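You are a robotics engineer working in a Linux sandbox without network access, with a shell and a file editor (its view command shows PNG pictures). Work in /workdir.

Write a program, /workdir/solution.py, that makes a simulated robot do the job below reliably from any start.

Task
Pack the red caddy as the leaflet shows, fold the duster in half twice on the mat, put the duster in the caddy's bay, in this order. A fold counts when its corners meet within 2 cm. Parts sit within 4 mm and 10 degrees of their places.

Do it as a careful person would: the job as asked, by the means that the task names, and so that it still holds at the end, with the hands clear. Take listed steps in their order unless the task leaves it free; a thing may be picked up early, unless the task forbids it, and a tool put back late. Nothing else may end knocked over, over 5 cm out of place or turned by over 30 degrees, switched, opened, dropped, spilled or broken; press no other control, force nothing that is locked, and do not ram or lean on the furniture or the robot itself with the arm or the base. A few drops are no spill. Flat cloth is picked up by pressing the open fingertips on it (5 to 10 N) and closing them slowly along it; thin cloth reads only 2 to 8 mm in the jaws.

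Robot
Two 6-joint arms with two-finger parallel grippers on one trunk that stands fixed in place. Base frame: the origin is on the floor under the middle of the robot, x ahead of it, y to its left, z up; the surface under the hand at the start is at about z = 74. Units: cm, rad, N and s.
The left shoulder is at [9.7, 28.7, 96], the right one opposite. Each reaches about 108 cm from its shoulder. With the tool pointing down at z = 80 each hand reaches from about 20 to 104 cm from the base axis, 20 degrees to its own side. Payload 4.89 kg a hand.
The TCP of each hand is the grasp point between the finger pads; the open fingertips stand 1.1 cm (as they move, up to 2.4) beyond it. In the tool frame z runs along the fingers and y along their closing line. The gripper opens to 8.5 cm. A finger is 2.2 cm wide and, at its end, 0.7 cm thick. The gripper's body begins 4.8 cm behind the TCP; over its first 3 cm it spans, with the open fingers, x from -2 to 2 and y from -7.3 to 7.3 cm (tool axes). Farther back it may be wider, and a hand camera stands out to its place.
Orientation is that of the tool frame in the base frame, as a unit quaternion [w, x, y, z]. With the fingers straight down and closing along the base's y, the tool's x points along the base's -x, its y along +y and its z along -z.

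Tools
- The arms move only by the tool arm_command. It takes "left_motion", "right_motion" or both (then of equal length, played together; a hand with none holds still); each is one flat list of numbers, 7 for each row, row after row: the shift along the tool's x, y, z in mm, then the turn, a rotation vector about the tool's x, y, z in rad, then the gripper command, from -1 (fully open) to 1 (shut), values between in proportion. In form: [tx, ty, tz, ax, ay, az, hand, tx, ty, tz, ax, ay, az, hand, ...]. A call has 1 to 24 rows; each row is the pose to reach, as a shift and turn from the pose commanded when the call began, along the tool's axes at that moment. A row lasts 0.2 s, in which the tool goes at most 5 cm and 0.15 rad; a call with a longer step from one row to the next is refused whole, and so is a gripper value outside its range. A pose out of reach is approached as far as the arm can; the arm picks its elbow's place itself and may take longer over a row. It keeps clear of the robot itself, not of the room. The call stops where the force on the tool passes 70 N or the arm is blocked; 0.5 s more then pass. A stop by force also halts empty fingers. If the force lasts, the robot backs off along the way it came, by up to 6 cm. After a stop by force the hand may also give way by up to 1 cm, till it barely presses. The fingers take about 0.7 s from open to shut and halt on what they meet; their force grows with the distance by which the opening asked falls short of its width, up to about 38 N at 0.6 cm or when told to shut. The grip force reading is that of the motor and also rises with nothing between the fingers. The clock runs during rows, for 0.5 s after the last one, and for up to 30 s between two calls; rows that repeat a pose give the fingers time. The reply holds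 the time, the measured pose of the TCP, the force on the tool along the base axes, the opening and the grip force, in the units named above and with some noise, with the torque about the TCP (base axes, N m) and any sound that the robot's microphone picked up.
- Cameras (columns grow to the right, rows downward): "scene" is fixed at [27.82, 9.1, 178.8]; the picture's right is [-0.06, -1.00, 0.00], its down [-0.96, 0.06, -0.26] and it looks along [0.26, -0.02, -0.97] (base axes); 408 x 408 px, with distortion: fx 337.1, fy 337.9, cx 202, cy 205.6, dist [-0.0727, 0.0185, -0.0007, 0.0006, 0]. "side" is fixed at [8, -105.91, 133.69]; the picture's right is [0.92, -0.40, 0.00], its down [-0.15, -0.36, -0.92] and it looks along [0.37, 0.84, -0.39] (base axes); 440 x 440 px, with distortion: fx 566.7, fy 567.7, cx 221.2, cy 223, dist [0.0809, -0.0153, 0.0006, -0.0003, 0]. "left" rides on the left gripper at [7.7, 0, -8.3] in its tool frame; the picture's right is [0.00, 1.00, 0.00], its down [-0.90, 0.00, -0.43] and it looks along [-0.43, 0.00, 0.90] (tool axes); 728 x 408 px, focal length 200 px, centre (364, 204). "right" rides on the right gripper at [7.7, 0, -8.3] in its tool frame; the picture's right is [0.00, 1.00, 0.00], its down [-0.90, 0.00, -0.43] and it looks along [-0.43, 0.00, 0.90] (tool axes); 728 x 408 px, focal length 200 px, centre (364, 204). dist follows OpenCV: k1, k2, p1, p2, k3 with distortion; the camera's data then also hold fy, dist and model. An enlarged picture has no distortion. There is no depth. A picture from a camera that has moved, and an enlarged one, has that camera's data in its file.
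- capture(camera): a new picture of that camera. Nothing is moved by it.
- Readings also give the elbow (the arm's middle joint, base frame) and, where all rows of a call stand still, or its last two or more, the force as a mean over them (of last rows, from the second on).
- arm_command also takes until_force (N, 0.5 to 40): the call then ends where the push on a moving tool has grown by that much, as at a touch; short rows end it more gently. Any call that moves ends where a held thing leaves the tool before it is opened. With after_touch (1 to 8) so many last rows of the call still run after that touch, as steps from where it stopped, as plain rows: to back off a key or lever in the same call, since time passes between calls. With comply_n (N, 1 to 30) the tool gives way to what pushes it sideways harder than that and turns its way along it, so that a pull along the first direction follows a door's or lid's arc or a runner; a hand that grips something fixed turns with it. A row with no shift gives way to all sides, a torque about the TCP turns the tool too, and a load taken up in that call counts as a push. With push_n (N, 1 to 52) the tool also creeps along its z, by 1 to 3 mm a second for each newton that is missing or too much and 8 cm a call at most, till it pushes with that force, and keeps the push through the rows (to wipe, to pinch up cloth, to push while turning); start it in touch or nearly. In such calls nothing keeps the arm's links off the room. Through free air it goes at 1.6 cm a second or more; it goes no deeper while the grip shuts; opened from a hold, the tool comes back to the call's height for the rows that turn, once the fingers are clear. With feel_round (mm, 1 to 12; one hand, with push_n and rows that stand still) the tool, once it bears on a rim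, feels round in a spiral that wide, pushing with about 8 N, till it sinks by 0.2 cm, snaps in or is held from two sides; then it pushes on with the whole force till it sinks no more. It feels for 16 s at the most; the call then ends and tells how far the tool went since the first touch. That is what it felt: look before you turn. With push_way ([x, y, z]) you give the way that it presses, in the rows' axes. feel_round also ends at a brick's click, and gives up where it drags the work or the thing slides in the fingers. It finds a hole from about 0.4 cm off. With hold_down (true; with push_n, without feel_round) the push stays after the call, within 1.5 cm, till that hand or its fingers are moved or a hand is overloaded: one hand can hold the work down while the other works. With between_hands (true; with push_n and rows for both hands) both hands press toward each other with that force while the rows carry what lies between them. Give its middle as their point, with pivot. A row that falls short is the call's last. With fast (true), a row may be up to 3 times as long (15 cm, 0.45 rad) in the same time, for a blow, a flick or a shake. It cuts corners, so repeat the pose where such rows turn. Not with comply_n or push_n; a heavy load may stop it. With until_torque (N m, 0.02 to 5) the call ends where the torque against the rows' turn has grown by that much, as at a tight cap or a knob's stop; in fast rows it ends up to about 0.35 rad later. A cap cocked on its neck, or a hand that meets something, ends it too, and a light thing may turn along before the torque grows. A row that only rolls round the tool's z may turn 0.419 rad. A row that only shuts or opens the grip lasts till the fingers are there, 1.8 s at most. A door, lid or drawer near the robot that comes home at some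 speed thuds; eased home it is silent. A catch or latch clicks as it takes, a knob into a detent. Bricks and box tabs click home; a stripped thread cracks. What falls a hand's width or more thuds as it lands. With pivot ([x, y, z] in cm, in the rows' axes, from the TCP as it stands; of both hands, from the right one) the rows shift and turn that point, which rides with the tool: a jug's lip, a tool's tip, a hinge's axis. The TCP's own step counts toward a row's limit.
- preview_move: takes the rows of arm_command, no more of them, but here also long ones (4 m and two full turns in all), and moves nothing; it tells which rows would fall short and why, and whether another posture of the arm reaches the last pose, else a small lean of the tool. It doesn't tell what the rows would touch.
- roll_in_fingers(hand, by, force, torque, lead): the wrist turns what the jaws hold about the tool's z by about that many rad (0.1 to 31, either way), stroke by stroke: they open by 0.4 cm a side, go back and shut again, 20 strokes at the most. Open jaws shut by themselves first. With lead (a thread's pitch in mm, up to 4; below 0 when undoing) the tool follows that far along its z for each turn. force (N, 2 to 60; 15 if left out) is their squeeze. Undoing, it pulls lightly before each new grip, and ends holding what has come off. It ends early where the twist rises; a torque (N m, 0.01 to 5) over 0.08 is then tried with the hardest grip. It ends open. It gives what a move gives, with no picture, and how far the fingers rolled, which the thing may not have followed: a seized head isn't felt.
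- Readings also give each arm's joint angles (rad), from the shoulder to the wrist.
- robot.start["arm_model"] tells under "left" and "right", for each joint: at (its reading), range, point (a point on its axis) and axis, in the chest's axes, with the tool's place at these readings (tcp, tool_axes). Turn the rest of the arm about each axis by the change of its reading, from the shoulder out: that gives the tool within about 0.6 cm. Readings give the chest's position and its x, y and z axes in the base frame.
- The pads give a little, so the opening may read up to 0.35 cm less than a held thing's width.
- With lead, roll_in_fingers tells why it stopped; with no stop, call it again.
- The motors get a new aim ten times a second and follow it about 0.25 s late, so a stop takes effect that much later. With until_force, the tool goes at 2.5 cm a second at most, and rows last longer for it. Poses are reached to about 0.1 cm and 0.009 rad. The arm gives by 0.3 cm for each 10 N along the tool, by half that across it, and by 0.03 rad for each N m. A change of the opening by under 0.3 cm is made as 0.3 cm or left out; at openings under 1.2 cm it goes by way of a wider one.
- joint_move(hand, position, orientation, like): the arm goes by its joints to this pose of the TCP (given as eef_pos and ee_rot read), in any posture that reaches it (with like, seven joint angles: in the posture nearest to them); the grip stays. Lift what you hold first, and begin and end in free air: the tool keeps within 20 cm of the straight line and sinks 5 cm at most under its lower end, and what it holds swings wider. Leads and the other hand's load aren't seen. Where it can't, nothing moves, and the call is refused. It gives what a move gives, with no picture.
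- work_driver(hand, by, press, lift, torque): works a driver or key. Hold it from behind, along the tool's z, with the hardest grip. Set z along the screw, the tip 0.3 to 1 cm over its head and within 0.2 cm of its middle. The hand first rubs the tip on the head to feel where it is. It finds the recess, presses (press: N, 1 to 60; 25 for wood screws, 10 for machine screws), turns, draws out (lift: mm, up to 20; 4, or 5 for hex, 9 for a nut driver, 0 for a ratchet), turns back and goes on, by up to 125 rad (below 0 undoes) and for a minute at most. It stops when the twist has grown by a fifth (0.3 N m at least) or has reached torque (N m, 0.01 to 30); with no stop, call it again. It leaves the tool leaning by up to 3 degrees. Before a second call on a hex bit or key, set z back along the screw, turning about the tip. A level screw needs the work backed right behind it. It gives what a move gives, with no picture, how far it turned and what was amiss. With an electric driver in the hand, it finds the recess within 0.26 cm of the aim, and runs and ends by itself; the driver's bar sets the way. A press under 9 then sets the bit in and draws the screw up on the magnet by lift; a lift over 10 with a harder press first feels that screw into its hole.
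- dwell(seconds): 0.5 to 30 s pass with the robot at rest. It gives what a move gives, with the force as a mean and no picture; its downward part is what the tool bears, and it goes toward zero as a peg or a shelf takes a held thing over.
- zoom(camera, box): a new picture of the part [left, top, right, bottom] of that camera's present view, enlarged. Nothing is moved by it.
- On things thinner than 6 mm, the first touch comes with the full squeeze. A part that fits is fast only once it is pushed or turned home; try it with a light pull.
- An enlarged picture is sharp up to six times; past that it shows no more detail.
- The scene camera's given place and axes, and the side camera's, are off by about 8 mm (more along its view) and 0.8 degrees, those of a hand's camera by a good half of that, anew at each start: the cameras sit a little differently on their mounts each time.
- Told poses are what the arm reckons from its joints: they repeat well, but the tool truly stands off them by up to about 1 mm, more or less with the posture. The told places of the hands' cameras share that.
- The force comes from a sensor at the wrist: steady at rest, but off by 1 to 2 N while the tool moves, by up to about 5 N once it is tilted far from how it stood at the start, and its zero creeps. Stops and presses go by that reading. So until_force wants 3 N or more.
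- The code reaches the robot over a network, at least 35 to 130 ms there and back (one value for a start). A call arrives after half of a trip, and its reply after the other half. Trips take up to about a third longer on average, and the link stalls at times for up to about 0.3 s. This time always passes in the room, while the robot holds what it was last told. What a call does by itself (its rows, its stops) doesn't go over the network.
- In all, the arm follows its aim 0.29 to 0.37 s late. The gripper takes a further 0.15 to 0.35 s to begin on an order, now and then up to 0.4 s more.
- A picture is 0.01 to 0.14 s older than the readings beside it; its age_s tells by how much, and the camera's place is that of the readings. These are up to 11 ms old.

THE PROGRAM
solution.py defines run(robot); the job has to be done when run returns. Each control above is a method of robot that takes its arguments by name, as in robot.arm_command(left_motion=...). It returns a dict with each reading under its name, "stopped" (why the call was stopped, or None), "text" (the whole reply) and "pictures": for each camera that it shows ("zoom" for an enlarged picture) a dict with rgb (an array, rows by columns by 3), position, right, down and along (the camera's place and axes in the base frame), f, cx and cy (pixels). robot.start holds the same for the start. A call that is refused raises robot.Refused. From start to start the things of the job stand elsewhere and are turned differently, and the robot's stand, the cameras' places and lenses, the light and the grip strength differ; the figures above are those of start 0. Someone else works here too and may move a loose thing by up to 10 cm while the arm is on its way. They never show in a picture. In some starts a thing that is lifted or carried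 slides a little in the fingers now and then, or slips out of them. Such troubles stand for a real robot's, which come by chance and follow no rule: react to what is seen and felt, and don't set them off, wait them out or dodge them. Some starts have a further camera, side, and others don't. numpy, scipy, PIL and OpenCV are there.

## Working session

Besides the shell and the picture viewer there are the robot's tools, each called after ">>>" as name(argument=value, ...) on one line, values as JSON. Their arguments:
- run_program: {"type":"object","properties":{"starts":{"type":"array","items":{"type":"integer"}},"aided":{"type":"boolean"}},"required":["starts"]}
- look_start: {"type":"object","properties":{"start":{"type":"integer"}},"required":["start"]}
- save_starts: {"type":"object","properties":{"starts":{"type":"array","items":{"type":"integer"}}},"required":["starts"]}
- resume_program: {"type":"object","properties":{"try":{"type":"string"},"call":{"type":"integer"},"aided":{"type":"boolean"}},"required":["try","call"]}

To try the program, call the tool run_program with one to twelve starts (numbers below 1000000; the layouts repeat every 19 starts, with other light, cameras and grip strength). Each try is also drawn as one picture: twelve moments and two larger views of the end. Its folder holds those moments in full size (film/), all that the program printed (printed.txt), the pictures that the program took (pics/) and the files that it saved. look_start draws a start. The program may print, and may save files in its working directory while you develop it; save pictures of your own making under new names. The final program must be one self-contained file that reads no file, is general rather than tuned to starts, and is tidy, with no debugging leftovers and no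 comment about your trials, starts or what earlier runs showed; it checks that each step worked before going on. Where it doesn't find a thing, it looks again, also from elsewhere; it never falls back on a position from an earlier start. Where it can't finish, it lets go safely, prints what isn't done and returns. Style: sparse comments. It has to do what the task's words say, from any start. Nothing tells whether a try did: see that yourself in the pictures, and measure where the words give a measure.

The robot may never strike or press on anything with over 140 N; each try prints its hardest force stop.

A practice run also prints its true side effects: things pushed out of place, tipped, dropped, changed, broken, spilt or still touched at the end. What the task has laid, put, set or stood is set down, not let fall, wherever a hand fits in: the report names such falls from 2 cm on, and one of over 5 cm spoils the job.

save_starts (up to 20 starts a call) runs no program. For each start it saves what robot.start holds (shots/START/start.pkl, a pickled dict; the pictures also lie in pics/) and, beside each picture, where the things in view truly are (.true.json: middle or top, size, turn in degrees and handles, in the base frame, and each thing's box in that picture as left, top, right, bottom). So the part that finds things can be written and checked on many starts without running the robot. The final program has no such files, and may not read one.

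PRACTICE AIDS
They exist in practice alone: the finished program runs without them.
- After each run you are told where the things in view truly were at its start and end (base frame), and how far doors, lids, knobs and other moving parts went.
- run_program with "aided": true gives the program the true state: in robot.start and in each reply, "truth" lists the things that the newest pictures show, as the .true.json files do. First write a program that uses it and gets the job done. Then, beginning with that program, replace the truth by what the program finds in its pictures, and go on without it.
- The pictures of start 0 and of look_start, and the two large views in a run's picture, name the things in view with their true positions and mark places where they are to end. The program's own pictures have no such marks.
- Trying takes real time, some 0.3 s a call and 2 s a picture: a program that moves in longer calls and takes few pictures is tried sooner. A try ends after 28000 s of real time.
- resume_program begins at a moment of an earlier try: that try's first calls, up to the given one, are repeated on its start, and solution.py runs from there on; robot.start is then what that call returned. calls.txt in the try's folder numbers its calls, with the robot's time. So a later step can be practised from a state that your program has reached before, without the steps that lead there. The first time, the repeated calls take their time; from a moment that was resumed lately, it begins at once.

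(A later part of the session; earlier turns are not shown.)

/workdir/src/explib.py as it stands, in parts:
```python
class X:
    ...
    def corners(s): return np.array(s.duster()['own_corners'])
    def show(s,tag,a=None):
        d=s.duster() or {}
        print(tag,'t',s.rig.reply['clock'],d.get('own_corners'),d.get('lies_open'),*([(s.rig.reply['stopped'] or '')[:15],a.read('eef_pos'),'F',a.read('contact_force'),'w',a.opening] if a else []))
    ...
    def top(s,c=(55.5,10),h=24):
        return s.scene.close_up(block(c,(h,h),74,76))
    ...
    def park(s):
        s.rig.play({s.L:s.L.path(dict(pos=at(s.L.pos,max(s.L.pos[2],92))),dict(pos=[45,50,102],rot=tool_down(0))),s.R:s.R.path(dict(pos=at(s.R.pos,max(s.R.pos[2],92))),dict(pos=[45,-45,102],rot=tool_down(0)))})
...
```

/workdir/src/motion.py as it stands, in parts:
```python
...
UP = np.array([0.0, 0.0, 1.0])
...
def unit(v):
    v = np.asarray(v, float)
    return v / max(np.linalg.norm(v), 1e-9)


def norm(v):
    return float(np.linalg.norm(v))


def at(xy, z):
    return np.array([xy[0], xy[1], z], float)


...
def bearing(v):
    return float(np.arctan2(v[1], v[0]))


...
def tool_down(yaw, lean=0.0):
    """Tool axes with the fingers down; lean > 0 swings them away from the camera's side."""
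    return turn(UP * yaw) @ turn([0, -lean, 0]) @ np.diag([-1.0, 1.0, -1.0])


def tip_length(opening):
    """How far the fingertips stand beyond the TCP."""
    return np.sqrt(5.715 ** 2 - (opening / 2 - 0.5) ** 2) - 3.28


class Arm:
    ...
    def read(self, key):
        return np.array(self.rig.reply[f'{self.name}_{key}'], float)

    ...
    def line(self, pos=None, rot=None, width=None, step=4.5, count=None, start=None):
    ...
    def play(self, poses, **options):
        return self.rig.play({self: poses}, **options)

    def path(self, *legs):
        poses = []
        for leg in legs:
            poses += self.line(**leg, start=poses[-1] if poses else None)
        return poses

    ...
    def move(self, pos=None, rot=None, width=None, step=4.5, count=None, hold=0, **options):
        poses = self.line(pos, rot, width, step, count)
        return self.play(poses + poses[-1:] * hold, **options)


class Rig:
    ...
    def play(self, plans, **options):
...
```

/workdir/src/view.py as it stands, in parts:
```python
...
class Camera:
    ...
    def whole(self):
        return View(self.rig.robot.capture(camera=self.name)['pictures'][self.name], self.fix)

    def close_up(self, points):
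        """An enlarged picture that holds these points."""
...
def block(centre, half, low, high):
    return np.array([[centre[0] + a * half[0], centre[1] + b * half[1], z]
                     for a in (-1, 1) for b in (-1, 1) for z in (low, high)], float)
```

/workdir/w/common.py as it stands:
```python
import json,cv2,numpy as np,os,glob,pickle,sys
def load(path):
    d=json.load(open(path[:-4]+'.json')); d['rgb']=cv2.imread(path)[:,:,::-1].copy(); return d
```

```bash
cd /workdir && cat src/things.py src/explib.py src/exp3.py
```

```text
# Heights over the table and places in the caddy's frame: x toward its far end, y to its left.
MAT_TOP, POCKET_FLOOR, FOAM_TOP, RIM_TOP, BAY_FLOOR = 0.5, 1.4, 2.35, 2.6, 0.3
MAT_SIZE, CADDY_SIZE, BAY_SIZE, BAY_PLACE = (33.0, 36.0), (36.0, 20.0), (18.0, 19.2), (-8.6, 0.0)
TABLE = 74.0


class Part:
    def __init__(self, name, size, height, pocket, grip_height, closing):
        self.name, self.size, self.height, self.pocket = name, size, height, np.array(pocket)
        self.pocket_size = tuple(s + 0.22 for s in size)
        self.grip_height, self.closing = grip_height, closing
        self.width = size[0] if len(size) == 1 else size[closing]


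PARTS = [
    Part('bulb carton', (3.6, 3.6), 5.6, (14.59, -6.22), 3.0, 1),
    Part('brake fluid bottle', (2.8, 4.4), 7.8, (14.55, 0.0), 3.4, 1),
    Part('chain lube can', (3.5,), 9.8, (14.51, 6.21), 5.0, 1),
    Part('tape roll', (4.2,), 1.9, (8.57, -6.26), 0.75, 1),
    Part('fuse carton', (4.0, 2.6), 2.2, (8.54, -0.25), 0.85, 1),
    Part('patch tin', (5.0,), 2.4, (8.51, 6.06), 0.9, 1),
    Part('box spanner', (2.3, 7.6), 2.0, (2.95, -4.9), 0.65, 0),
    Part('spark plug carton', (2.2, 8.0), 2.2, (2.9, 4.62), 0.85, 0),
]


def pocket_edges(view, caddy, parts):
    """Pixels on the outlines of the white pocket floors."""
    grey = view.rgb.min(2).astype(float)
    grid = np.stack(np.meshgrid(np.arange(view.size[0]), np.arange(view.size[1])), -1)
    flat = local(caddy, view.on_level(grid, TABLE + (POCKET_FLOOR + FOAM_TOP) / 2))
    found = []
    for part in parts:
        away = outside(flat - part.pocket, part.pocket_size)
        core, near = away < -0.6, away < 0.9
        if core.sum() < 12:
            continue
        white, black = np.percentile(grey[core], 60), np.percentile(grey[near], 15)
        if white < black + 50:
            continue
        count, labels = cv2.connectedComponents((grey > 0.45 * (white + black)).astype(np.uint8))
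        votes = np.bincount(labels[core], minlength=count)
        votes[0] = 0
        blob = cv2.dilate((labels == votes.argmax()).astype(np.uint8), np.ones((3, 3), np.uint8)) > 0
        pixels = crossings(grey - 0.45 * (white + black), blob & (away < 2.0))
        if len(pixels) > 12:
            found.append((part, pixels[::max(1, len(pixels) // 70)]))
    return found


def pocket_misfit(view, caddy, edges):
    return np.concatenate([
        np.maximum(*[outside(local(caddy, view.on_level(pixels, TABLE + z)) - part.pocket, part.pocket_size)
                     for z in (POCKET_FLOOR, FOAM_TOP)]) for part, pixels in edges])


FIX_SPREAD = np.array([0.01, 0.01, 0.01, 0.5, 0.5, 1.0])


def calibrate_on_pockets(pictures, caddy):
    state = np.r_[caddy, np.zeros(6)]
    for scale in (0.3, 0.04):
        edges = [pocket_edges(View(p, state[3:]), state[:3], PARTS) for p in pictures]

        def misfit(x):
            return np.concatenate([pocket_misfit(View(p, x[3:]), x[:3], e) for p, e in zip(pictures, edges) if e]
                                  + [0.03 * x[3:] / FIX_SPREAD])
        result = least_squares(misfit, state, loss='soft_l1', f_scale=scale)
        state = result.x
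    return state[:3], state[3:], np.percentile(np.abs(result.fun), 75)


def fit_caddy(view, caddy, parts):
    for scale in (0.3, 0.04):
        edges = pocket_edges(view, caddy, parts)
        if not edges:
            return None
        result = least_squares(lambda x: pocket_misfit(view, x, edges), caddy, loss='soft_l1', f_scale=scale)
        caddy = result.x
    return caddy, np.percentile(np.abs(result.fun), 75)


def sample(image, pixels):
    pixels = np.asarray(pixels, np.float32)
    flat = pixels.reshape(-1, pixels.shape[-2], 2)
    values = cv2.remap(image, flat[..., 0], flat[..., 1], cv2.INTER_LINEAR, borderMode=cv2.BORDER_REPLICATE)
    return values.reshape(pixels.shape[:-1] + image.shape[2:])


def in_picture(view, pixels, margin=2):
    return ((pixels > margin) & (pixels < view.size - 1 - margin)).all(-1)


def blueness(rgb):
    rgb = rgb.astype(np.float32) + 8
    return (rgb[..., 2] - rgb[..., 0]) / (rgb[..., 2] + rgb[..., 0])


def mat_edges(view, mat, search):
    """Per side of the mat: its outward normal, the height of the edge seen, and pixels on that edge."""
    blue = cv2.GaussianBlur(blueness(view.rgb), (0, 0), 0.8)
    pitch = 0.45 * norm(view.origin - at(mat, TABLE)) / view.focal[0]
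    steps = np.arange(-search - 17 * pitch, search + 17 * pitch, pitch)
    found = []
    for axis, sign in ((0, 1), (0, -1), (1, 1), (1, -1)):
        out = np.eye(2)[axis] * sign
        z = TABLE + (0 if local(mat, view.origin) @ out > MAT_SIZE[axis] / 2 else MAT_TOP)
        lines = np.zeros((40, len(steps), 3)) + [0, 0, z]
        lines[..., axis] = sign * (MAT_SIZE[axis] / 2 + steps)
        lines[..., 1 - axis] = np.linspace(-0.46, 0.46, 40)[:, None] * MAT_SIZE[1 - axis]
        pixels = view.project(place(mat, lines))
        profile = sample(blue, pixels)
        rise = np.where(in_picture(view, pixels[:, 8:]) & in_picture(view, pixels[:, :-8]) & (profile[:, :-8] > -0.08),
                        profile[:, 8:] - profile[:, :-8], 0)[:, 12:-12]
        points = []
        for row, k in enumerate(rise.argmax(1) + 16):
            inner, outer = profile[row, k - 10:k - 5].mean(), profile[row, k + 6:k + 11].mean()
            if 0.06 < outer - inner < 0.3 and inner > -0.08 and rise[row].max() > 0.04:
                share = np.clip((outer - profile[row, k - 5:k + 6]) / (outer - inner), 0, 1).sum()
                points.append([np.interp(k - 5.5 + share, np.arange(len(steps)), pixels[row, :, i]) for i in (0, 1)])
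        if len(points) > 5:
            found.append((out, z, np.array(points)))
    return found


def mat_misfit(view, mat, edges):
    return np.concatenate([local(mat, view.on_level(pixels, z)) @ out - np.abs(out) @ MAT_SIZE / 2
                           for out, z, pixels in edges])


def fit_mat(view, mat):
    for search in (3.0, 1.0, 0.4):
        edges = mat_edges(view, mat, search)
        if len(edges) < 3:
            return None
        mat = least_squares(lambda x: mat_misfit(view, x, edges), mat, loss='cauchy', f_scale=search / 6).x
    return mat


def calibrate_on_mat(pictures, mat):
    fix = np.zeros(6)
    for search in (3.5, 1.2, 0.4):
        edges = [mat_edges(View(p, fix), mat, search) for p in pictures]
        if sum(map(len, edges)) < 3:
            return None

        def misfit(x):
            return np.concatenate([mat_misfit(View(p, x), mat, e) for p, e in zip(pictures, edges) if e]
                                  + [0.07 * x / FIX_SPREAD])
        fix = least_squares(misfit, fix, loss='cauchy', f_scale=search / 4).x
    return fix

class X:
    def __init__(s,robot):
        s.robot=robot; s.rig=Rig(robot); s.L=s.rig.left; s.R=s.rig.right
        s.scene=Camera(s.rig,'scene'); s.side=Camera(s.rig,'side')
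    def duster(s):
        for t in s.rig.reply['truth']:
            if t['name']=='duster': return t
    def corners(s): return np.array(s.duster()['own_corners'])
    def show(s,tag,a=None):
        d=s.duster() or {}
        print(tag,'t',s.rig.reply['clock'],d.get('own_corners'),d.get('lies_open'),*([(s.rig.reply['stopped'] or '')[:15],a.read('eef_pos'),'F',a.read('contact_force'),'w',a.opening] if a else []))
    def pinch(s,a,xy,R,z0,w=4,push=6,high=6):
        a.follow(dict(pos=at(xy,z0+high+2.3),rot=R,width=w),dict(pos=at(xy,z0+3.5),step=2))
        a.move(at(xy,z0+1.5),step=0.4,until_force=3)
        s.show('touch',a)
        a.play(a.line(count=2)+a.line(width=0,count=10)+[(a.pos,a.rot,0)]*2,push_n=push)
        s.show('pinch',a)
    def top(s,c=(55.5,10),h=24):
        return s.scene.close_up(block(c,(h,h),74,76))
    def inward(s,v,p,r=3.5):
        hsv=cv2.cvtColor(v.rgb,cv2.COLOR_RGB2HSV); m=(hsv[...,0]>15)&(hsv[...,0]<35)&(hsv[...,1]>70)
        ys,xs=np.nonzero(m); W=v.on_level(np.c_[xs,ys],p[2])[:,:2]
        k=np.linalg.norm(W-p[:2],axis=1)<r
        return unit(W[k].mean(0)-p[:2])
    def yaw_for(s,a,p,closing):
        y=wrap(bearing(closing)-np.pi/2-a.radial(at(p,0))*0.3,np.pi)+a.radial(at(p,0))*0.3
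        return y
    def park(s):
        s.rig.play({s.L:s.L.path(dict(pos=at(s.L.pos,max(s.L.pos[2],92))),dict(pos=[45,50,102],rot=tool_down(0))),s.R:s.R.path(dict(pos=at(s.R.pos,max(s.R.pos[2],92))),dict(pos=[45,-45,102],rot=tool_down(0)))})
    def outline(s,v,z=74.8):
        hsv=cv2.cvtColor(v.rgb,cv2.COLOR_RGB2HSV); m=((hsv[...,0]>17)&(hsv[...,0]<35)&(hsv[...,1]>70)).astype(np.uint8)
        c=max(cv2.findContours(m,cv2.RETR_EXTERNAL,cv2.CHAIN_APPROX_NONE)[0],key=cv2.contourArea)[:,0]
        return v.on_level(c,z)[:,:2]
    def pinch2(s,spots,z0=74.5,w=3,push=6):
        s.rig.play({a:a.path(dict(pos=at(xy,z0+12),rot=R,width=w),dict(pos=at(xy,z0+3.6),step=2.5)) for a,(xy,R) in spots.items()})
        for a,(xy,R) in spots.items():
            a.move(at(xy,z0+1.5),step=0.4,until_force=3)
            a.play(a.line(count=1)+a.line(width=0,count=8)+[(a.pos,a.rot,0)]*1,push_n=push)
            s.show('pinch',a)
    def both(s,*legs):
        P={s.L:[],s.R:[]}
        for pl,rl,pr,rr,step in legs:
            n=1
            for _ in range(2):
                seg={a:a.line(p,r,step=step,count=n,start=P[a][-1] if P[a] else None) for a,p,r in ((s.L,pl,rl),(s.R,pr,rr))}
                n=max(map(len,seg.values()))
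            for a in P: P[a]+=seg[a]
        return s.rig.play(P)
    def calib(s):
        s.mat=np.array([55.5,7.5,0])
        v=s.top((60,12),30); s.scene.fix=calibrate_on_mat([v.picture],s.mat); return View(v.picture,s.scene.fix)
    def tcp(s,xy,z,R,w=0):
        side=np.clip(-R[2,0]/0.1,-1,1)*1.0
        return at(xy,z)-R[:,2]*tip_length(w)-R[:,0]*side
    def pinch3(s,spots,z0=74.5,w=2.5,push=6,quiet=False):
        s.rig.play({a:a.path(dict(pos=s.tcp(xy,z0+10,R),rot=R,width=w),dict(pos=s.tcp(xy,z0+1.2,R),step=2.5)) for a,(xy,R) in spots.items()})
        for a,(xy,R) in spots.items():
            a.move(s.tcp(xy,z0-0.6,R),step=0.4,until_force=3)
            a.play(a.line(count=1)+a.line(width=0,count=8)+[(a.pos,a.rot,0)]*1,push_n=push)
            if not quiet: s.show('pinch',a)
    def pair(s,psi,lean=0.2): return tool_down(psi-np.pi/2,lean),tool_down(psi+np.pi/2,lean)
    def carry(s,D,psi,*legs,lean=0.2):
        RL,RR=s.pair(psi,lean); h=heading(psi+np.pi/2)[:2]*D/2
        return s.both(*[(s.tcp(np.array(p[:2])+h,p[2],RL),RL,s.tcp(np.array(p[:2])-h,p[2],RR),RR,st) for p,st in legs])
    def lay2(s,P,Q,drop=30):
        if P[1]<Q[1]: P,Q=Q,P
        psi=bearing(P-Q)-np.pi/2; D=norm(P-Q); print('lay2',P,Q,D,psi)
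        RL,RR=s.pair(psi)
        s.pinch3({s.L:(P,RL),s.R:(Q,RR)})
        m=(P+Q)/2
        s.carry(D,psi,(at(m,85),3))
        s.carry(D,0,([70,7.5,75+drop],3),([70,7.5,75+drop],3)); s.show('hang',s.R)
        s.side.close_up(block((70,7.5),(15,15),76,110))
        s.carry(D,0,([66,7.5,70+drop],2),([46,7.5,80],2.5),([39,7.5,77.5],2.5),([40,7.5,75.5],1))
        s.rig.play({a:a.line(width=2.5,count=4) for a in (s.L,s.R)})
        s.park(); s.show('free')

def run(robot):
    x=X(robot); L,R=x.L,x.R
    e1=unit([22.5,6.5]); e2=unit([-5.3,24]); b=unit(e1+e2); bp=np.array([-b[1],b[0]])
    a=R
    def trial(d,closing,w,lean,press,n=6,lat=0):
        c=x.corners()[0]; t0=x.rig.reply['clock']
        Rr=tool_down(x.yaw_for(a,c,closing),lean)
        p=c[:2]+b*d+bp*lat
        tcp=lambda z: at(p,z+1.1*np.sin(abs(lean)))-Rr[:,2]*tip_length(w)
        a.follow(dict(pos=tcp(77),rot=Rr,width=w),dict(pos=tcp(75.4),step=1),dict(count=1))
        a.move(tcp(73.9),step=0.3,until_force=3); zt=a.pos[2]-tcp(0)[2]
        if press>1: a.play(a.line(width=0,count=n),push_n=press)
        else: a.follow(dict(pos=a.pos-UP*press),dict(count=1),dict(width=0,count=n),dict(count=1))
        f=a.read('contact_force')[2]; w0=a.opening; p0=a.pos.copy(); c1=x.corners()[0]
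        a.move(a.pos+UP*4+at(-b*0.0,0),step=2)
        rel=x.corners()[0]-(a.read('eef_pos')+a.rot[:,2]*2.4)
        up=x.corners()[0][2]-74.6
        a.follow(dict(pos=p0+UP*0.5,step=1.5),dict(width=w,count=3),dict(count=2),dict(pos=p0+UP*3,step=1.5))
        c2=x.corners()[0]
        print(f'd{d} lat{lat} cl{np.degrees(wrap(bearing(closing)-bearing(b),np.pi)):.0f} w{w} ln{lean} p{press} n{n}: zt {zt:.2f} F{f:.0f} w {w0} moved {(c1-c)[:2]@b:.1f} up {up:.1f} rel b{rel[:2]@b:.1f} s{rel[:2]@bp:.1f} z{rel[2]:.1f} after {(c2-c).round(1)} t{x.rig.reply["clock"]-t0:.0f}',flush=True)
    for args in [(0,b,2.5,0,6),(0,b,2.5,0,0.2),(0.6,b,2.5,0,0.2),(-0.5,b,2.5,0,0.2),(0,b,1.5,0,0.2),(0,b,4,0,0.2),(0,b,2.5,0,0.05),
                 (0,e1,2.5,0,0.2),(0.7,e1,2.5,0,0.2),(0.7,e1,2.5,0.25,0.2),(0,e1,2.5,0.25,0.2),(0.7,bp,2.5,0,0.2),(1.3,bp,2.5,0,0.2),(0.7,bp,4,0,0.2),(0.7,bp,2.5,0.4,0.2),(2,b,2.5,0,0.2)]:
        trial(*args)
```

```bash
cd /workdir && cat src/exp2.py; cat w/lib.py w/tile.py; cat shots/0/pics/000_scene.true.json | head -c 5000
```

```text
import pickle
def run(robot):
    rig=Rig(robot); a=rig.right; cam=Camera(rig,'right',a); scene=Camera(rig,'scene')
    def truth(): return {t['name']:t for t in rig.reply['truth']}
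    T=truth()
    c=T['breakdown caddy']; caddy=np.r_[c['centre'][:2],np.radians(c['yaw']+90)]
    def show(*tag): print(*tag,(rig.reply['stopped'] or '')[:20],rig.reply['right_eef_pos'],rig.reply['right_contact_force'],rig.reply['right_opening'],rig.reply['clock'])
    foam=lambda: place(caddy,block((9,0),(10,10.5),75,77))
    pics=[]
    for yaw in (-1.4,1.4,0):
        R=tool_down(caddy[2]+yaw)
        p=a.within_reach(place(caddy,[9,0,91])-3*heading(caddy[2]+yaw),R)
        a.move(p,R,hold=1)
        pics.append(cam.close_up(foam()).picture)
    caddy,cam.fix,q=calibrate_on_pockets(pics,caddy); print(caddy,cam.fix,q)
    for i,part in enumerate(PARTS):
        t=truth()[part.name]; c=np.array(t['centre']); yaw=np.radians(t['yaw']+90)
        dy=0 if part.closing==1 else np.pi/2
        R=tool_down(yaw+dy); reach=tip_length(part.width)
        zg=74.5+part.grip_height+reach
        clear=88.5 if i<3 else 84
        a.move(at(a.pos,max(a.pos[2],90)))
        a.follow(dict(pos=at(c,a.pos[2]),rot=R,width=min(8.5,part.width+3)),dict(pos=at(c,max(zg+7,74.5+part.height+5))),dict(count=1))
        cam.close_up(block(c,(6,6),74.5,74.5+part.height))
        t=truth()[part.name]; c=np.array(t['centre'])
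        a.follow(dict(pos=at(c,a.pos[2])),dict(pos=at(c,zg),step=2.5),dict(count=1))
        a.move(width=0)
        show(part.name,'grip')
        lift=max(4.5, 4.5)
        tgt=place(caddy,np.r_[part.pocket,zg+lift+ (3 if i==2 else 0)])
        a.move(at(c,zg+lift)); 
        cam.close_up(block(c,(6,6),74.5,74.5+part.height+lift))
        a.follow(dict(pos=at(c,zg+12)),dict(pos=at(tgt,zg+12),rot=tool_down(caddy[2]+dy)),dict(pos=at(tgt,zg+6)),dict(count=1))
        show('over',truth().get(part.name))
        v=cam.close_up(foam()); r=fit_caddy(v,caddy,PARTS[i:]); print(r)
        if r: caddy=r[0]
        tgt=place(caddy,np.r_[part.pocket,zg+1.85+0.5])
        a.follow(dict(pos=tgt,rot=tool_down(caddy[2]+dy),step=2),dict(count=2))
        show('above',tgt.round(2))
        a.move(at(tgt,zg+0.6),step=0.25,until_force=4)
        show('touch',round(a.pos[2]-zg-0.9,2))
        if a.pos[2]-zg-0.9>0.6:
            a.move(count=3,push_n=8,feel_round=4); print(rig.reply['text'][-400:]); show('felt',round(a.pos[2]-zg-0.9,2))
        a.move(width=part.width+0.9)
        a.move(at(a.pos,92))
        cam.close_up(foam())
        print(truth().get(part.name))
    a.move([45,-45,105],tool_down(0))
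    rig.left.move([45,50,105])
    scene.close_up(block((62,5),(30,45),74,75))
for _f in ('motion','view','things'): exec(open(f'/workdir/src/{_f}.py').read())
exec(open('/workdir/w/common.py').read())
import sys,cv2,numpy as np
out=sys.argv[1]; cols=int(sys.argv[2]); scale=float(sys.argv[3]); fs=sys.argv[4:]
ims=[cv2.imread(f) for f in fs]
ims=[cv2.resize(i,None,fx=scale,fy=scale,interpolation=cv2.INTER_CUBIC if scale>1 else cv2.INTER_AREA) for i in ims]
H=max(i.shape[0] for i in ims);W=max(i.shape[1] for i in ims)
rows=(len(ims)+cols-1)//cols
c=np.zeros((rows*H,cols*W,3),np.uint8)
import os
for k,i in enumerate(ims):
    cv2.putText(i,os.path.basename(fs[k])[:-4],(3,14),0,0.45,(255,0,255),1)
    c[k//cols*H:k//cols*H+i.shape[0],k%cols*W:k%cols*W+i.shape[1]]=i
cv2.imwrite(out,c)
{"time_s": 0.0, "things": [{"name": "breakdown caddy", "centre": [56.3, -24.0, 75.3], "size": [20.0, 36.0, 2.6], "yaw": -90.0, "tilt": 0, "foot_top_z": [74.0, 76.6], "box": [256, 154, 331, 262]}, {"name": "chain lube can", "centre": [66.0, -3.5, 79.4], "size": [3.5, 3.5, 9.8], "yaw": -90.0, "tilt": 0, "foot_top_z": [74.5, 84.3], "box": [221, 166, 234, 186]}, {"name": "brake fluid bottle", "centre": [66.0, 18.5, 78.4], "size": [4.4, 2.8, 7.8], "yaw": -90.0, "tilt": 0, "foot_top_z": [74.5, 82.3], "box": [152, 173, 167, 189]}, {"name": "bulb carton", "centre": [66.0, 7.5, 77.3], "size": [3.6, 3.6, 5.6], "yaw": -90.0, "tilt": 0, "foot_top_z": [74.5, 80.1], "box": [188, 172, 199, 189]}, {"name": "patch tin", "centre": [55.5, 7.5, 75.7], "size": [5.0, 5.0, 2.4], "yaw": -90.0, "tilt": 0, "foot_top_z": [74.5, 76.9], "box": [188, 205, 204, 221]}, {"name": "fuse carton", "centre": [45.5, -3.5, 75.6], "size": [2.6, 4.0, 2.2], "yaw": -90.0, "tilt": 0, "foot_top_z": [74.5, 76.7], "box": [227, 234, 238, 249]},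 {"name": "tape roll", "centre": [55.5, 18.5, 75.4], "size": [4.2, 4.2, 1.9], "yaw": -90.0, "tilt": 0, "foot_top_z": [74.5, 76.4], "box": [155, 208, 168, 222]}, {"name": "spark plug carton", "centre": [55.5, -3.5, 75.6], "size": [8.0, 2.2, 2.2], "yaw": -90.0, "tilt": 0, "foot_top_z": [74.5, 76.7], "box": [217, 206, 243, 216]}, {"name": "box spanner", "centre": [45.5, 12.5, 75.5], "size": [7.6, 2.3, 2.0], "yaw": -90.0, "tilt": 0, "foot_top_z": [74.5, 76.5], "box": [169, 240, 194, 249]}, {"name": "duster", "centre": [71.2, 39.6, 75.9], "corners": [[63.1, 39.2, 74.6], [74.7, 31.2, 74.1], [80.1, 46.2, 76.3], [75.4, 49.8, 74.1]], "top_z": 79.0, "own_corners": [[62.3, 42.9, 74.5], [66.5, 39.5, 74.1], [67.9, 34.3, 75.4], [75.4, 49.8, 74.1]], "lies_open": 0.27, "box": [71, 148, 124, 200]}, {"name": "mat", "top": [55.5, 7.5, 74.5], "size": [36.0, 33.0], "yaw": -90.0}, {"name": "caddy's bay", "top": [47.7, -23.9, 74.3], "size": [19.2, 18.0], "yaw": -90.0}, {"name": "rubber mat", "centre": [55.5, 7.5, 74.2], "size": [36.0, 33.0, 0.5], "yaw": -90.0, "tilt": 0, "foot_top_z": [74.0, 74.5], "box": [140, 164, 256, 268]}, {"name": "leaflet", "centre": [85.9, 1.3, 87.3], "size": [42.0, 19.3, 26.5], "yaw": -90.0, "tilt": 0, "foot_top_z": [74.0, 100.5], "box": [135, 63, 284, 157]}]}
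```

View /workdir/start0/pics/000_scene.png

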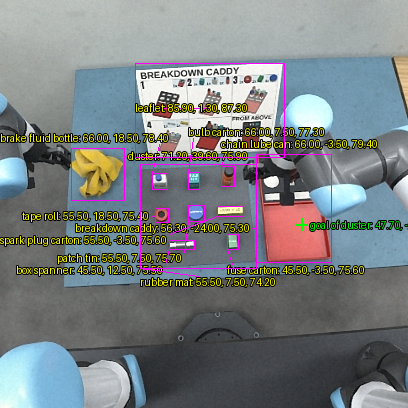

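View /workdir/runs/009_start0/film.png

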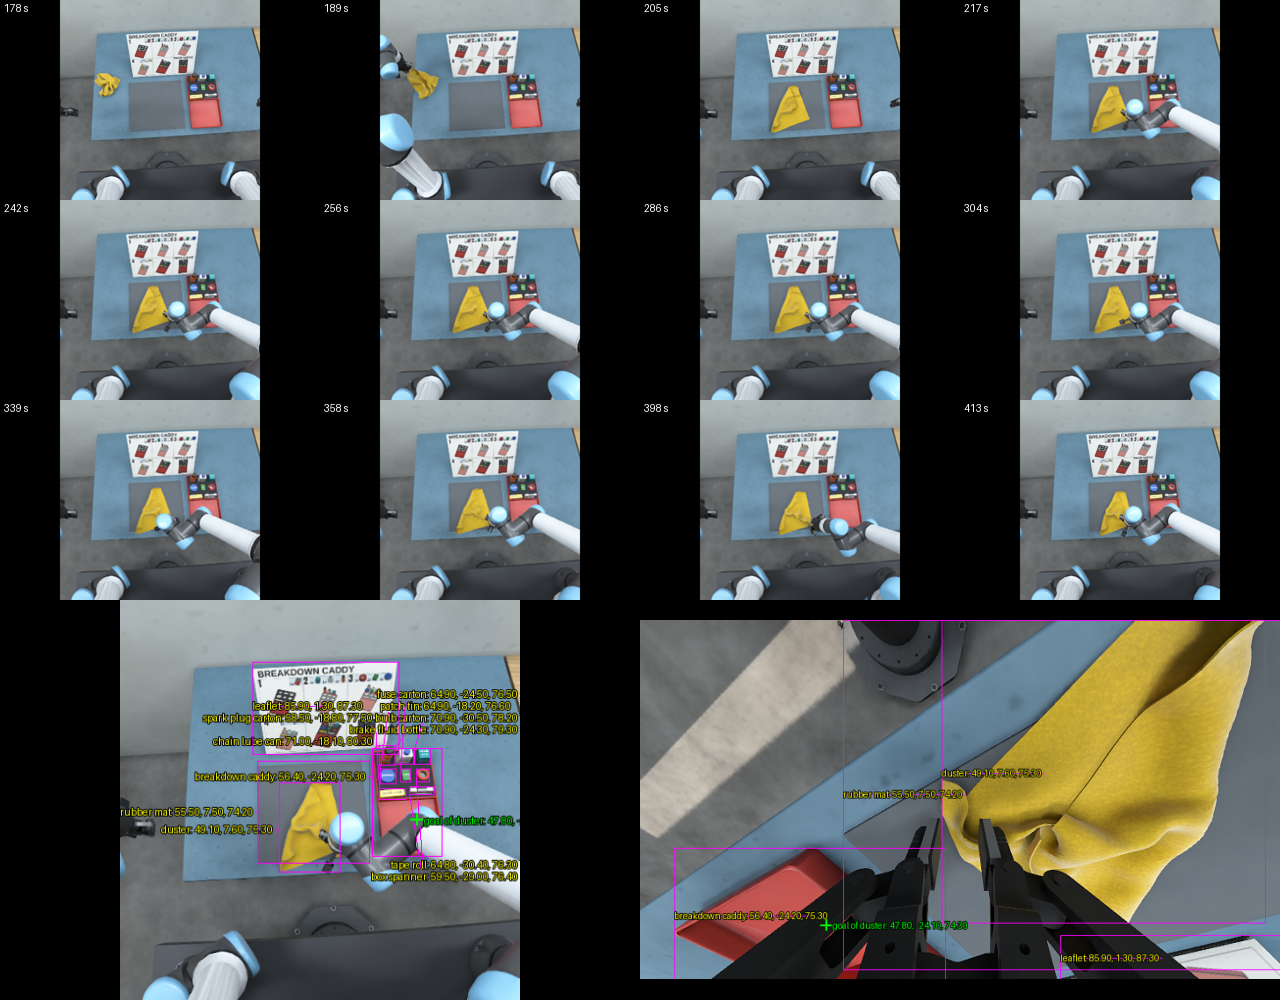

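```bash
cd /workdir && cat >> src/explib.py <<'EOF'

    def tipat(s,p,R,w=0):
        return np.asarray(p,float)-R[:,2]*tip_length(w)+UP*1.1*abs(R[2,0])
    def pinch4(s,spots,w=3,z0=74.5,press=0.2,high=8):
        s.rig.play({a:a.path(dict(pos=s.tipat(at(xy,z0+high),R,w),rot=R,width=w),dict(pos=s.tipat(at(xy,z0+1.6),R,w),step=2.5)) for a,(xy,R) in spots.items()})
        for a,(xy,R) in spots.items():
            a.move(s.tipat(at(xy,z0-0.6),R,w),step=0.3,until_force=3)
        zt={a:round(a.pos[2]-s.tipat([0,0,0],R,w)[2],2) for a,(xy,R) in spots.items()}
        s.rig.play({a:a.path(dict(pos=a.pos-UP*press),dict(count=1),dict(width=0,count=6),dict(count=1)) for a in spots})
        print('pinch',[(a.name,zt[a],a.opening,a.read('contact_force')[2]) for a in spots],s.corners().tolist(),flush=True)
    def together(s,plan):
        arms=list(plan); P={a:[] for a in arms}
        for k in range(len(plan[arms[0]])):
            n=1
            for _ in range(2):
                seg={a:a.line(**{**plan[a][k],'count':max(n,plan[a][k].get('count',1))},start=P[a][-1] if P[a] else None) for a in arms}
                n=max(map(len,seg.values()))
            for a in arms: P[a]+=seg[a]
        r=s.rig.play(P)
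        if r: print('STOPPED',r)
    def rel(s,a):
        t=a.read('eef_pos')+a.rot[:,2]*2.4; c=s.corners(); d=c-t; k=np.linalg.norm(d,axis=1)<5
        print(a.name,'w',a.opening,'F',a.read('contact_force'),[(i,(a.rot.T@d[i]).round(1).tolist()) for i in range(4) if k[i]])
EOF
cat > src/exp4.py <<'EOF'

def run(robot):
    x=X(robot); L,R=x.L,x.R
    cam=Camera(x.rig,'right',R)
    c=x.corners()[:,:2]
    M=np.array([55.5,7.5])
    e=unit(c[3]-c[0]); n=np.array([e[1],-e[0]])
    bR=unit(e+n); bL=unit(n-e)
    pR,pL=c[0]+bR*1.0,c[3]+bL*1.0
    x.pinch4({R:(pR,tool_down(bearing(bR))),L:(pL,tool_down(bearing(bL)))})
    x.together({a:[dict(pos=a.pos+UP*10,step=2.5)] for a in (L,R)})
    x.rel(L); x.rel(R)
    h=12.2
    def two(*legs):
        x.together({a:[dict(pos=x.tipat([M[0]+v,M[1]+a.side*h,74.5+z],tool_down(0)),rot=tool_down(-a.side*np.pi/4),step=st) for v,z,st in legs] for a in (L,R)})
    two((10,29,3),(14,29,3),(14,29,3)); x.rel(L); x.rel(R); x.show('hang')
    x.side.close_up(block((70,7.5),(15,15),76,110))
    two((12,24,2),(-8,6,2.5),(-14,3,2),(-13,0.5,1))
    x.show('laid'); x.rel(L); x.rel(R)
    x.together({a:[dict(width=3,count=4),dict(count=1),dict(pos=a.pos+UP*5,step=2)] for a in (L,R)})
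    x.park(); x.show('free'); x.top()
    # fold 1: near corners onto far ones
    c=x.corners()[:,:2]; mid=c.mean(0)
    near=sorted(np.argsort(c[:,0])[:2],key=lambda i:-c[i,1]); far=sorted(np.argsort(c[:,0])[2:],key=lambda i:-c[i,1])
    spots={}; goal={}
    for a,i,j in zip((L,R),near,far):
        b=unit(mid-c[i]); spots[a]=(c[i]+b*1.0,tool_down(bearing(b))); goal[a]=c[j]+unit(mid-c[j])*1.0
    x.pinch4(spots)
    plan={}
    for a in (L,R):
        p,Rr=spots[a]; g=goal[a]
        plan[a]=[dict(pos=x.tipat(at(p+(g-p)*t,74.5+z),Rr),step=2) for t,z in ((0.04,3),(0.25,8),(0.5,10.5),(0.75,8),(0.97,3),(1,0.8))]+[dict(count=1)]
    x.together(plan); x.show('over'); x.rel(L); x.rel(R)
    cam.whole()
    x.together({a:[dict(width=3,count=4),dict(count=1),dict(pos=a.pos+UP*5,step=2)] for a in (L,R)})
    x.park(); x.show('fold1'); x.top()
    R.move([48,7.5,92],tool_down(0)); cam.whole()
    x.side.close_up(block((55,7.5),(15,15),74,78))
EOF
cat src/motion.py src/view.py src/things.py src/explib.py src/exp4.py > solution.py
```

```text
(no output)
```

>>> resume_program(try="008_start0", call=136, aided=true)

```text
start 0: the program ran to its end; ended at 266 s after 26 calls; force stops 0; side effects: none; picture: runs/010_start0/film.png
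truly, at the start (base frame, cm): breakdown caddy middle [56.3, -24.0, 75.3], turned -90.0 degrees; chain lube can middle [66.0, -3.5, 79.4], turned -90.0 degrees; brake fluid bottle middle [66.0, 18.5, 78.4], turned -90.0 degrees; bulb carton middle [66.0, 7.5, 77.3], turned -90.0 degrees; patch tin middle [55.5, 7.5, 75.7], turned -90.0 degrees; fuse carton middle [45.5, -3.5, 75.6], turned -90.0 degrees; tape roll middle [55.5, 18.5, 75.4], turned -90.0 degrees; spark plug carton middle [55.5, -3.5, 75.6], turned -90.0 degrees; box spanner middle [45.5, 12.5, 75.5], turned -90.0 degrees; duster middle [71.2, 39.6, 75.9], its own corners [[62.3, 42.9, 74.5], [66.5, 39.5, 74.1], [67.9, 34.3, 75.4], [75.4, 49.8, 74.1]], 27% lying open; mat top [55.5, 7.5, 74.5], turned -90.0 degrees; caddy's bay top [47.7, -23.9, 74.3], turned -90.0 degrees; rubber mat middle [55.5, 7.5, 74.2], turned -90.0 degrees; leaflet middle [85.9, 1.3, 87.3], turned -90.0 degrees
truly, at the end (base frame, cm): breakdown caddy middle [56.4, -24.2, 75.3], turned -90.0 degrees; chain lube can middle [71.0, -18.1, 80.3], turned -90.0 degrees; brake fluid bottle middle [70.9, -24.3, 79.3], turned -90.0 degrees; bulb carton middle [70.9, -30.5, 78.2], turned -90.0 degrees; patch tin middle [64.9, -18.2, 76.6], turned -90.0 degrees; fuse carton middle [64.9, -24.5, 76.5], turned -90.0 degrees; tape roll middle [64.8, -30.4, 76.3], turned -90.0 degrees; spark plug carton middle [58.5, -18.8, 77.5], turned -88.0 degrees; box spanner middle [59.5, -29.0, 76.4], turned -90.0 degrees; duster middle [61.2, 7.1, 75.4], its own corners [[64.5, -2.2, 74.6], [67.7, -1.4, 75.3], [62.7, 8.3, 74.7], [63.9, 8.9, 79.5]], 28% lying open; mat top [55.5, 7.5, 74.5], turned -90.0 degrees; caddy's bay top [47.8, -24.1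, 74.3], turned -90.0 degrees; rubber mat middle [55.5, 7.5, 74.2], turned -90.0 degrees; leaflet middle [85.9, 1.3, 87.3], turned -90.0 degrees
pinch [('right', np.float64(74.67), 0.15, np.float64(16.2)), ('left', np.float64(74.74), 0.15, np.float64(1.0))] [[45.4, -0.7, 75.4], [68.0, 5.6, 75.9], [51.5, 10.0, 75.3], [39.1, 24.7, 75.0]]
left w 0.15 F [ 1.1 -2.5 -0.9] [(3, [1.7, 0.5, -0.3])]
right w 0.15 F [-0.7  2.8 -0.8] [(0, [0.8, 0.1, -0.7])]
left w 0.15 F [ 0.2 -3.2 -0.2] [(3, [1.7, 0.4, -0.2])]
right w 0.15 F [-0.1  3.2 -0.5] [(0, [0.8, -0.0, -0.8])]
hang t 225.3 [[69.0, -5.2, 104.3], [73.1, -0.5, 80.4], [71.3, 8.1, 88.3], [68.6, 21.1, 103.7]] 0.18
laid t 230.2 [[42.1, -5.1, 75.8], [66.6, -1.3, 76.0], [61.6, 8.5, 75.4], [41.7, 21.1, 75.3]] 0.7
left w 0.15 F [ 0.  -2.7  0.4] [(3, [1.7, 0.4, -0.3])]
right w 0.15 F [ 0.1  3.3 -0.1] [(0, [0.7, 0.0, -0.7])]
free t 236.8 [[41.6, -5.1, 75.4], [66.6, -1.3, 76.0], [61.6, 8.5, 75.4], [41.4, 21.3, 75.0]] 0.72
pinch [('left', np.float64(74.7), 0.15, np.float64(1.8)), ('right', np.float64(74.62), 0.22, np.float64(0.8))] [[41.8, -4.8, 74.8], [66.7, -1.3, 76.0], [61.7, 8.4, 75.4], [41.1, 21.7, 75.2]]
over t 254.5 [[65.2, -1.3, 75.7], [67.8, -1.3, 75.1], [62.6, 8.3, 74.7], [59.7, 9.5, 75.8]] 0.28
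left w 0.15 F [-0.2  0.   0.6] [(2, [-1.1, 1.6, 0.7]), (3, [1.6, -0.0, -0.4])]
right w 0.22 F [ 0.1  0.2 -0.5] [(0, [0.7, -0.0, -0.4]), (1, [-1.2, -1.8, 0.2])]
fold1 t 261.7 [[64.5, -2.2, 74.6], [67.7, -1.4, 75.3], [62.7, 8.3, 74.7], [63.9, 8.9, 79.5]] 0.28
```

```bash
cd /workdir; ls runs/010_start0/pics; python w/tile.py w/a.png 3 0.8 runs/010_start0/pics/*.png
```

```text
166_zoom.json
166_zoom.png
167_scene.json
167_scene.png
168_side.json
168_side.png
169_right.json
169_right.png
177_zoom.json
177_zoom.png
182_zoom.json
182_zoom.png
189_right.json
189_right.png
192_zoom.json
192_zoom.png
195_right.json
195_right.png
196_zoom.json
196_zoom.png
```

View /workdir/w/a.png

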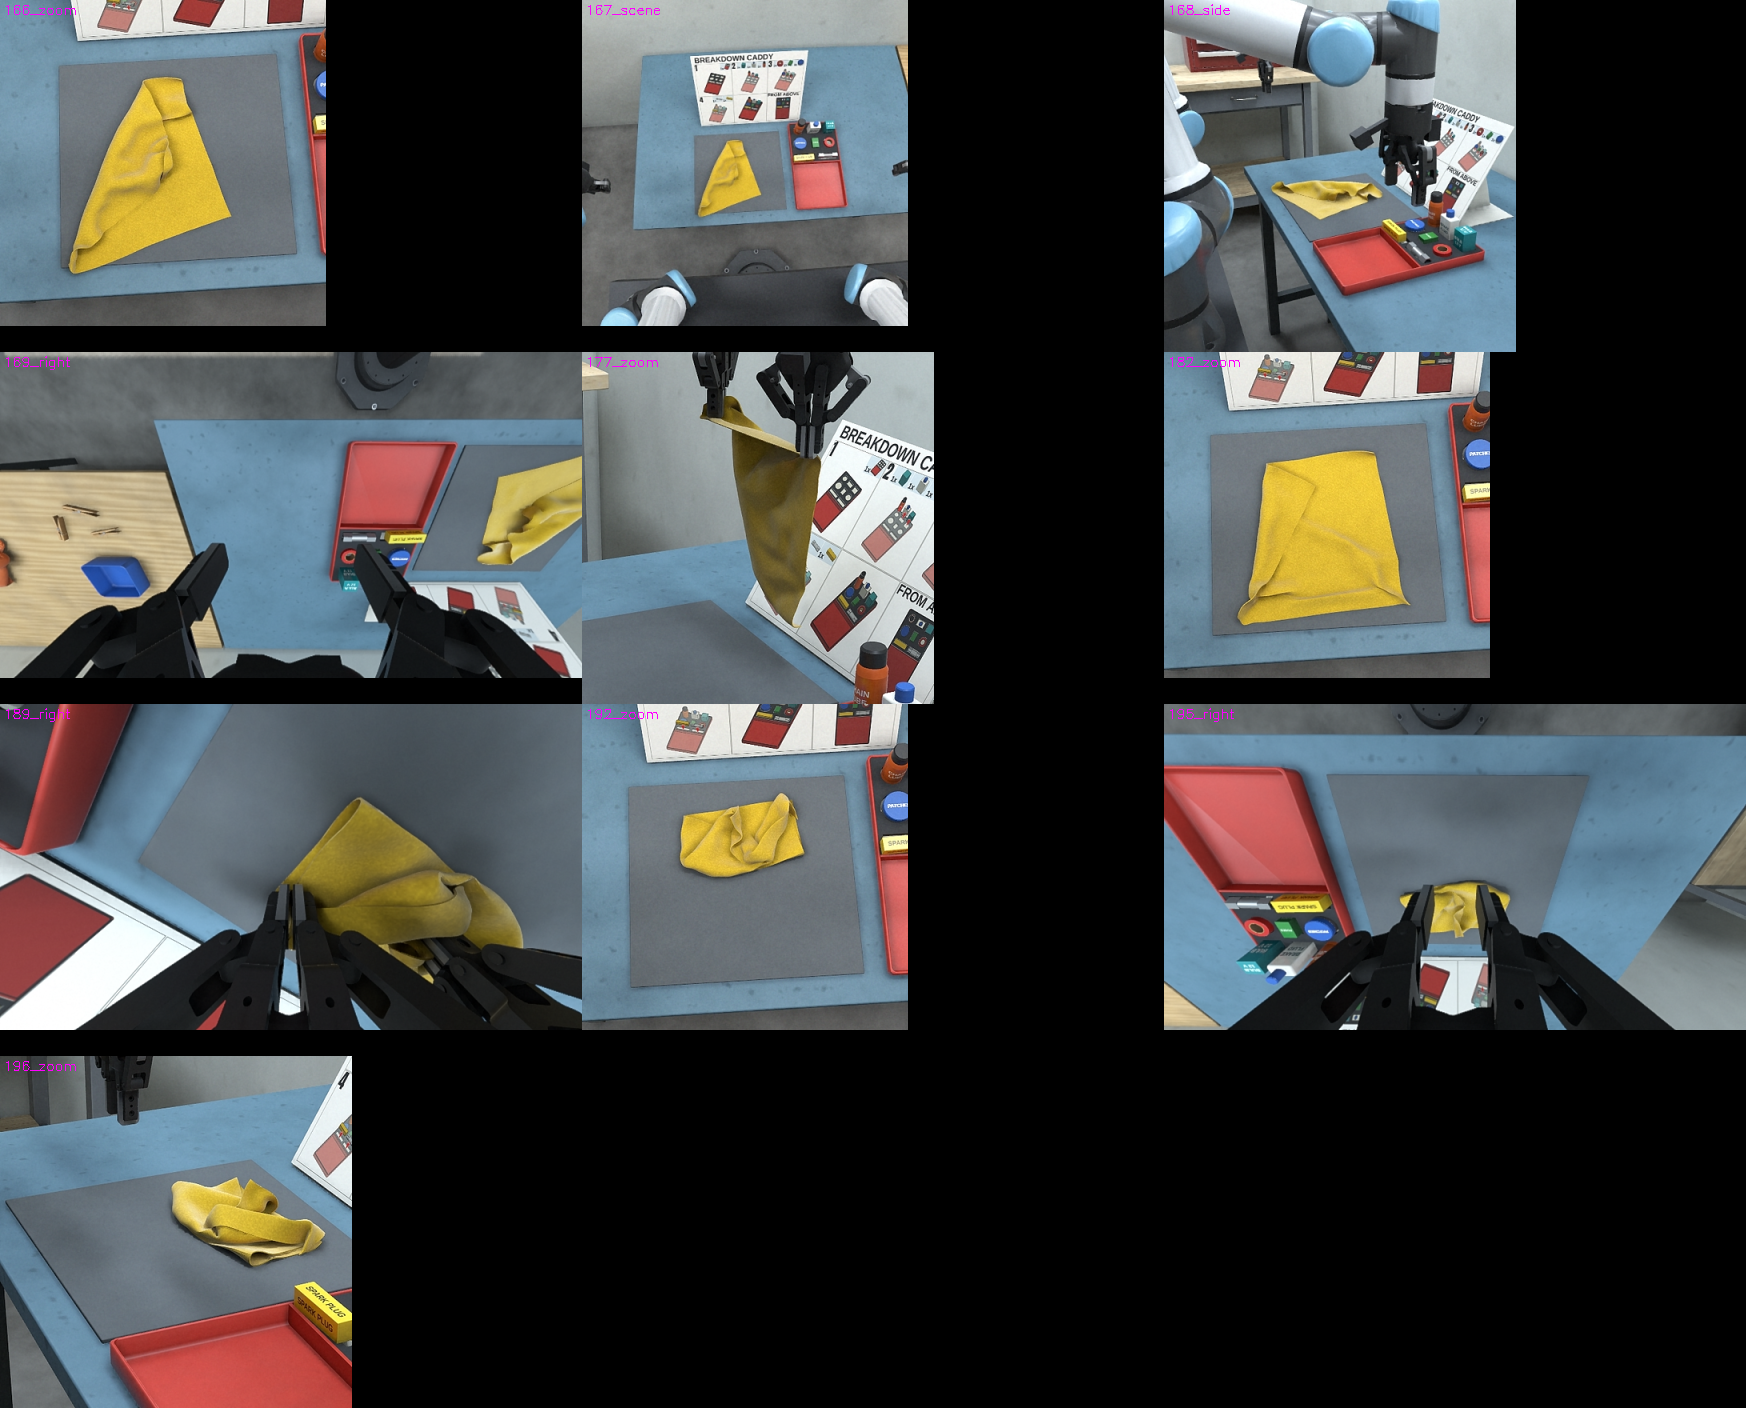

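```bash
cd /workdir && python w/tile.py w/a.png 3 1.6 runs/010_start0/pics/{166,177,182}_zoom.png
```

```text
(no output)
```

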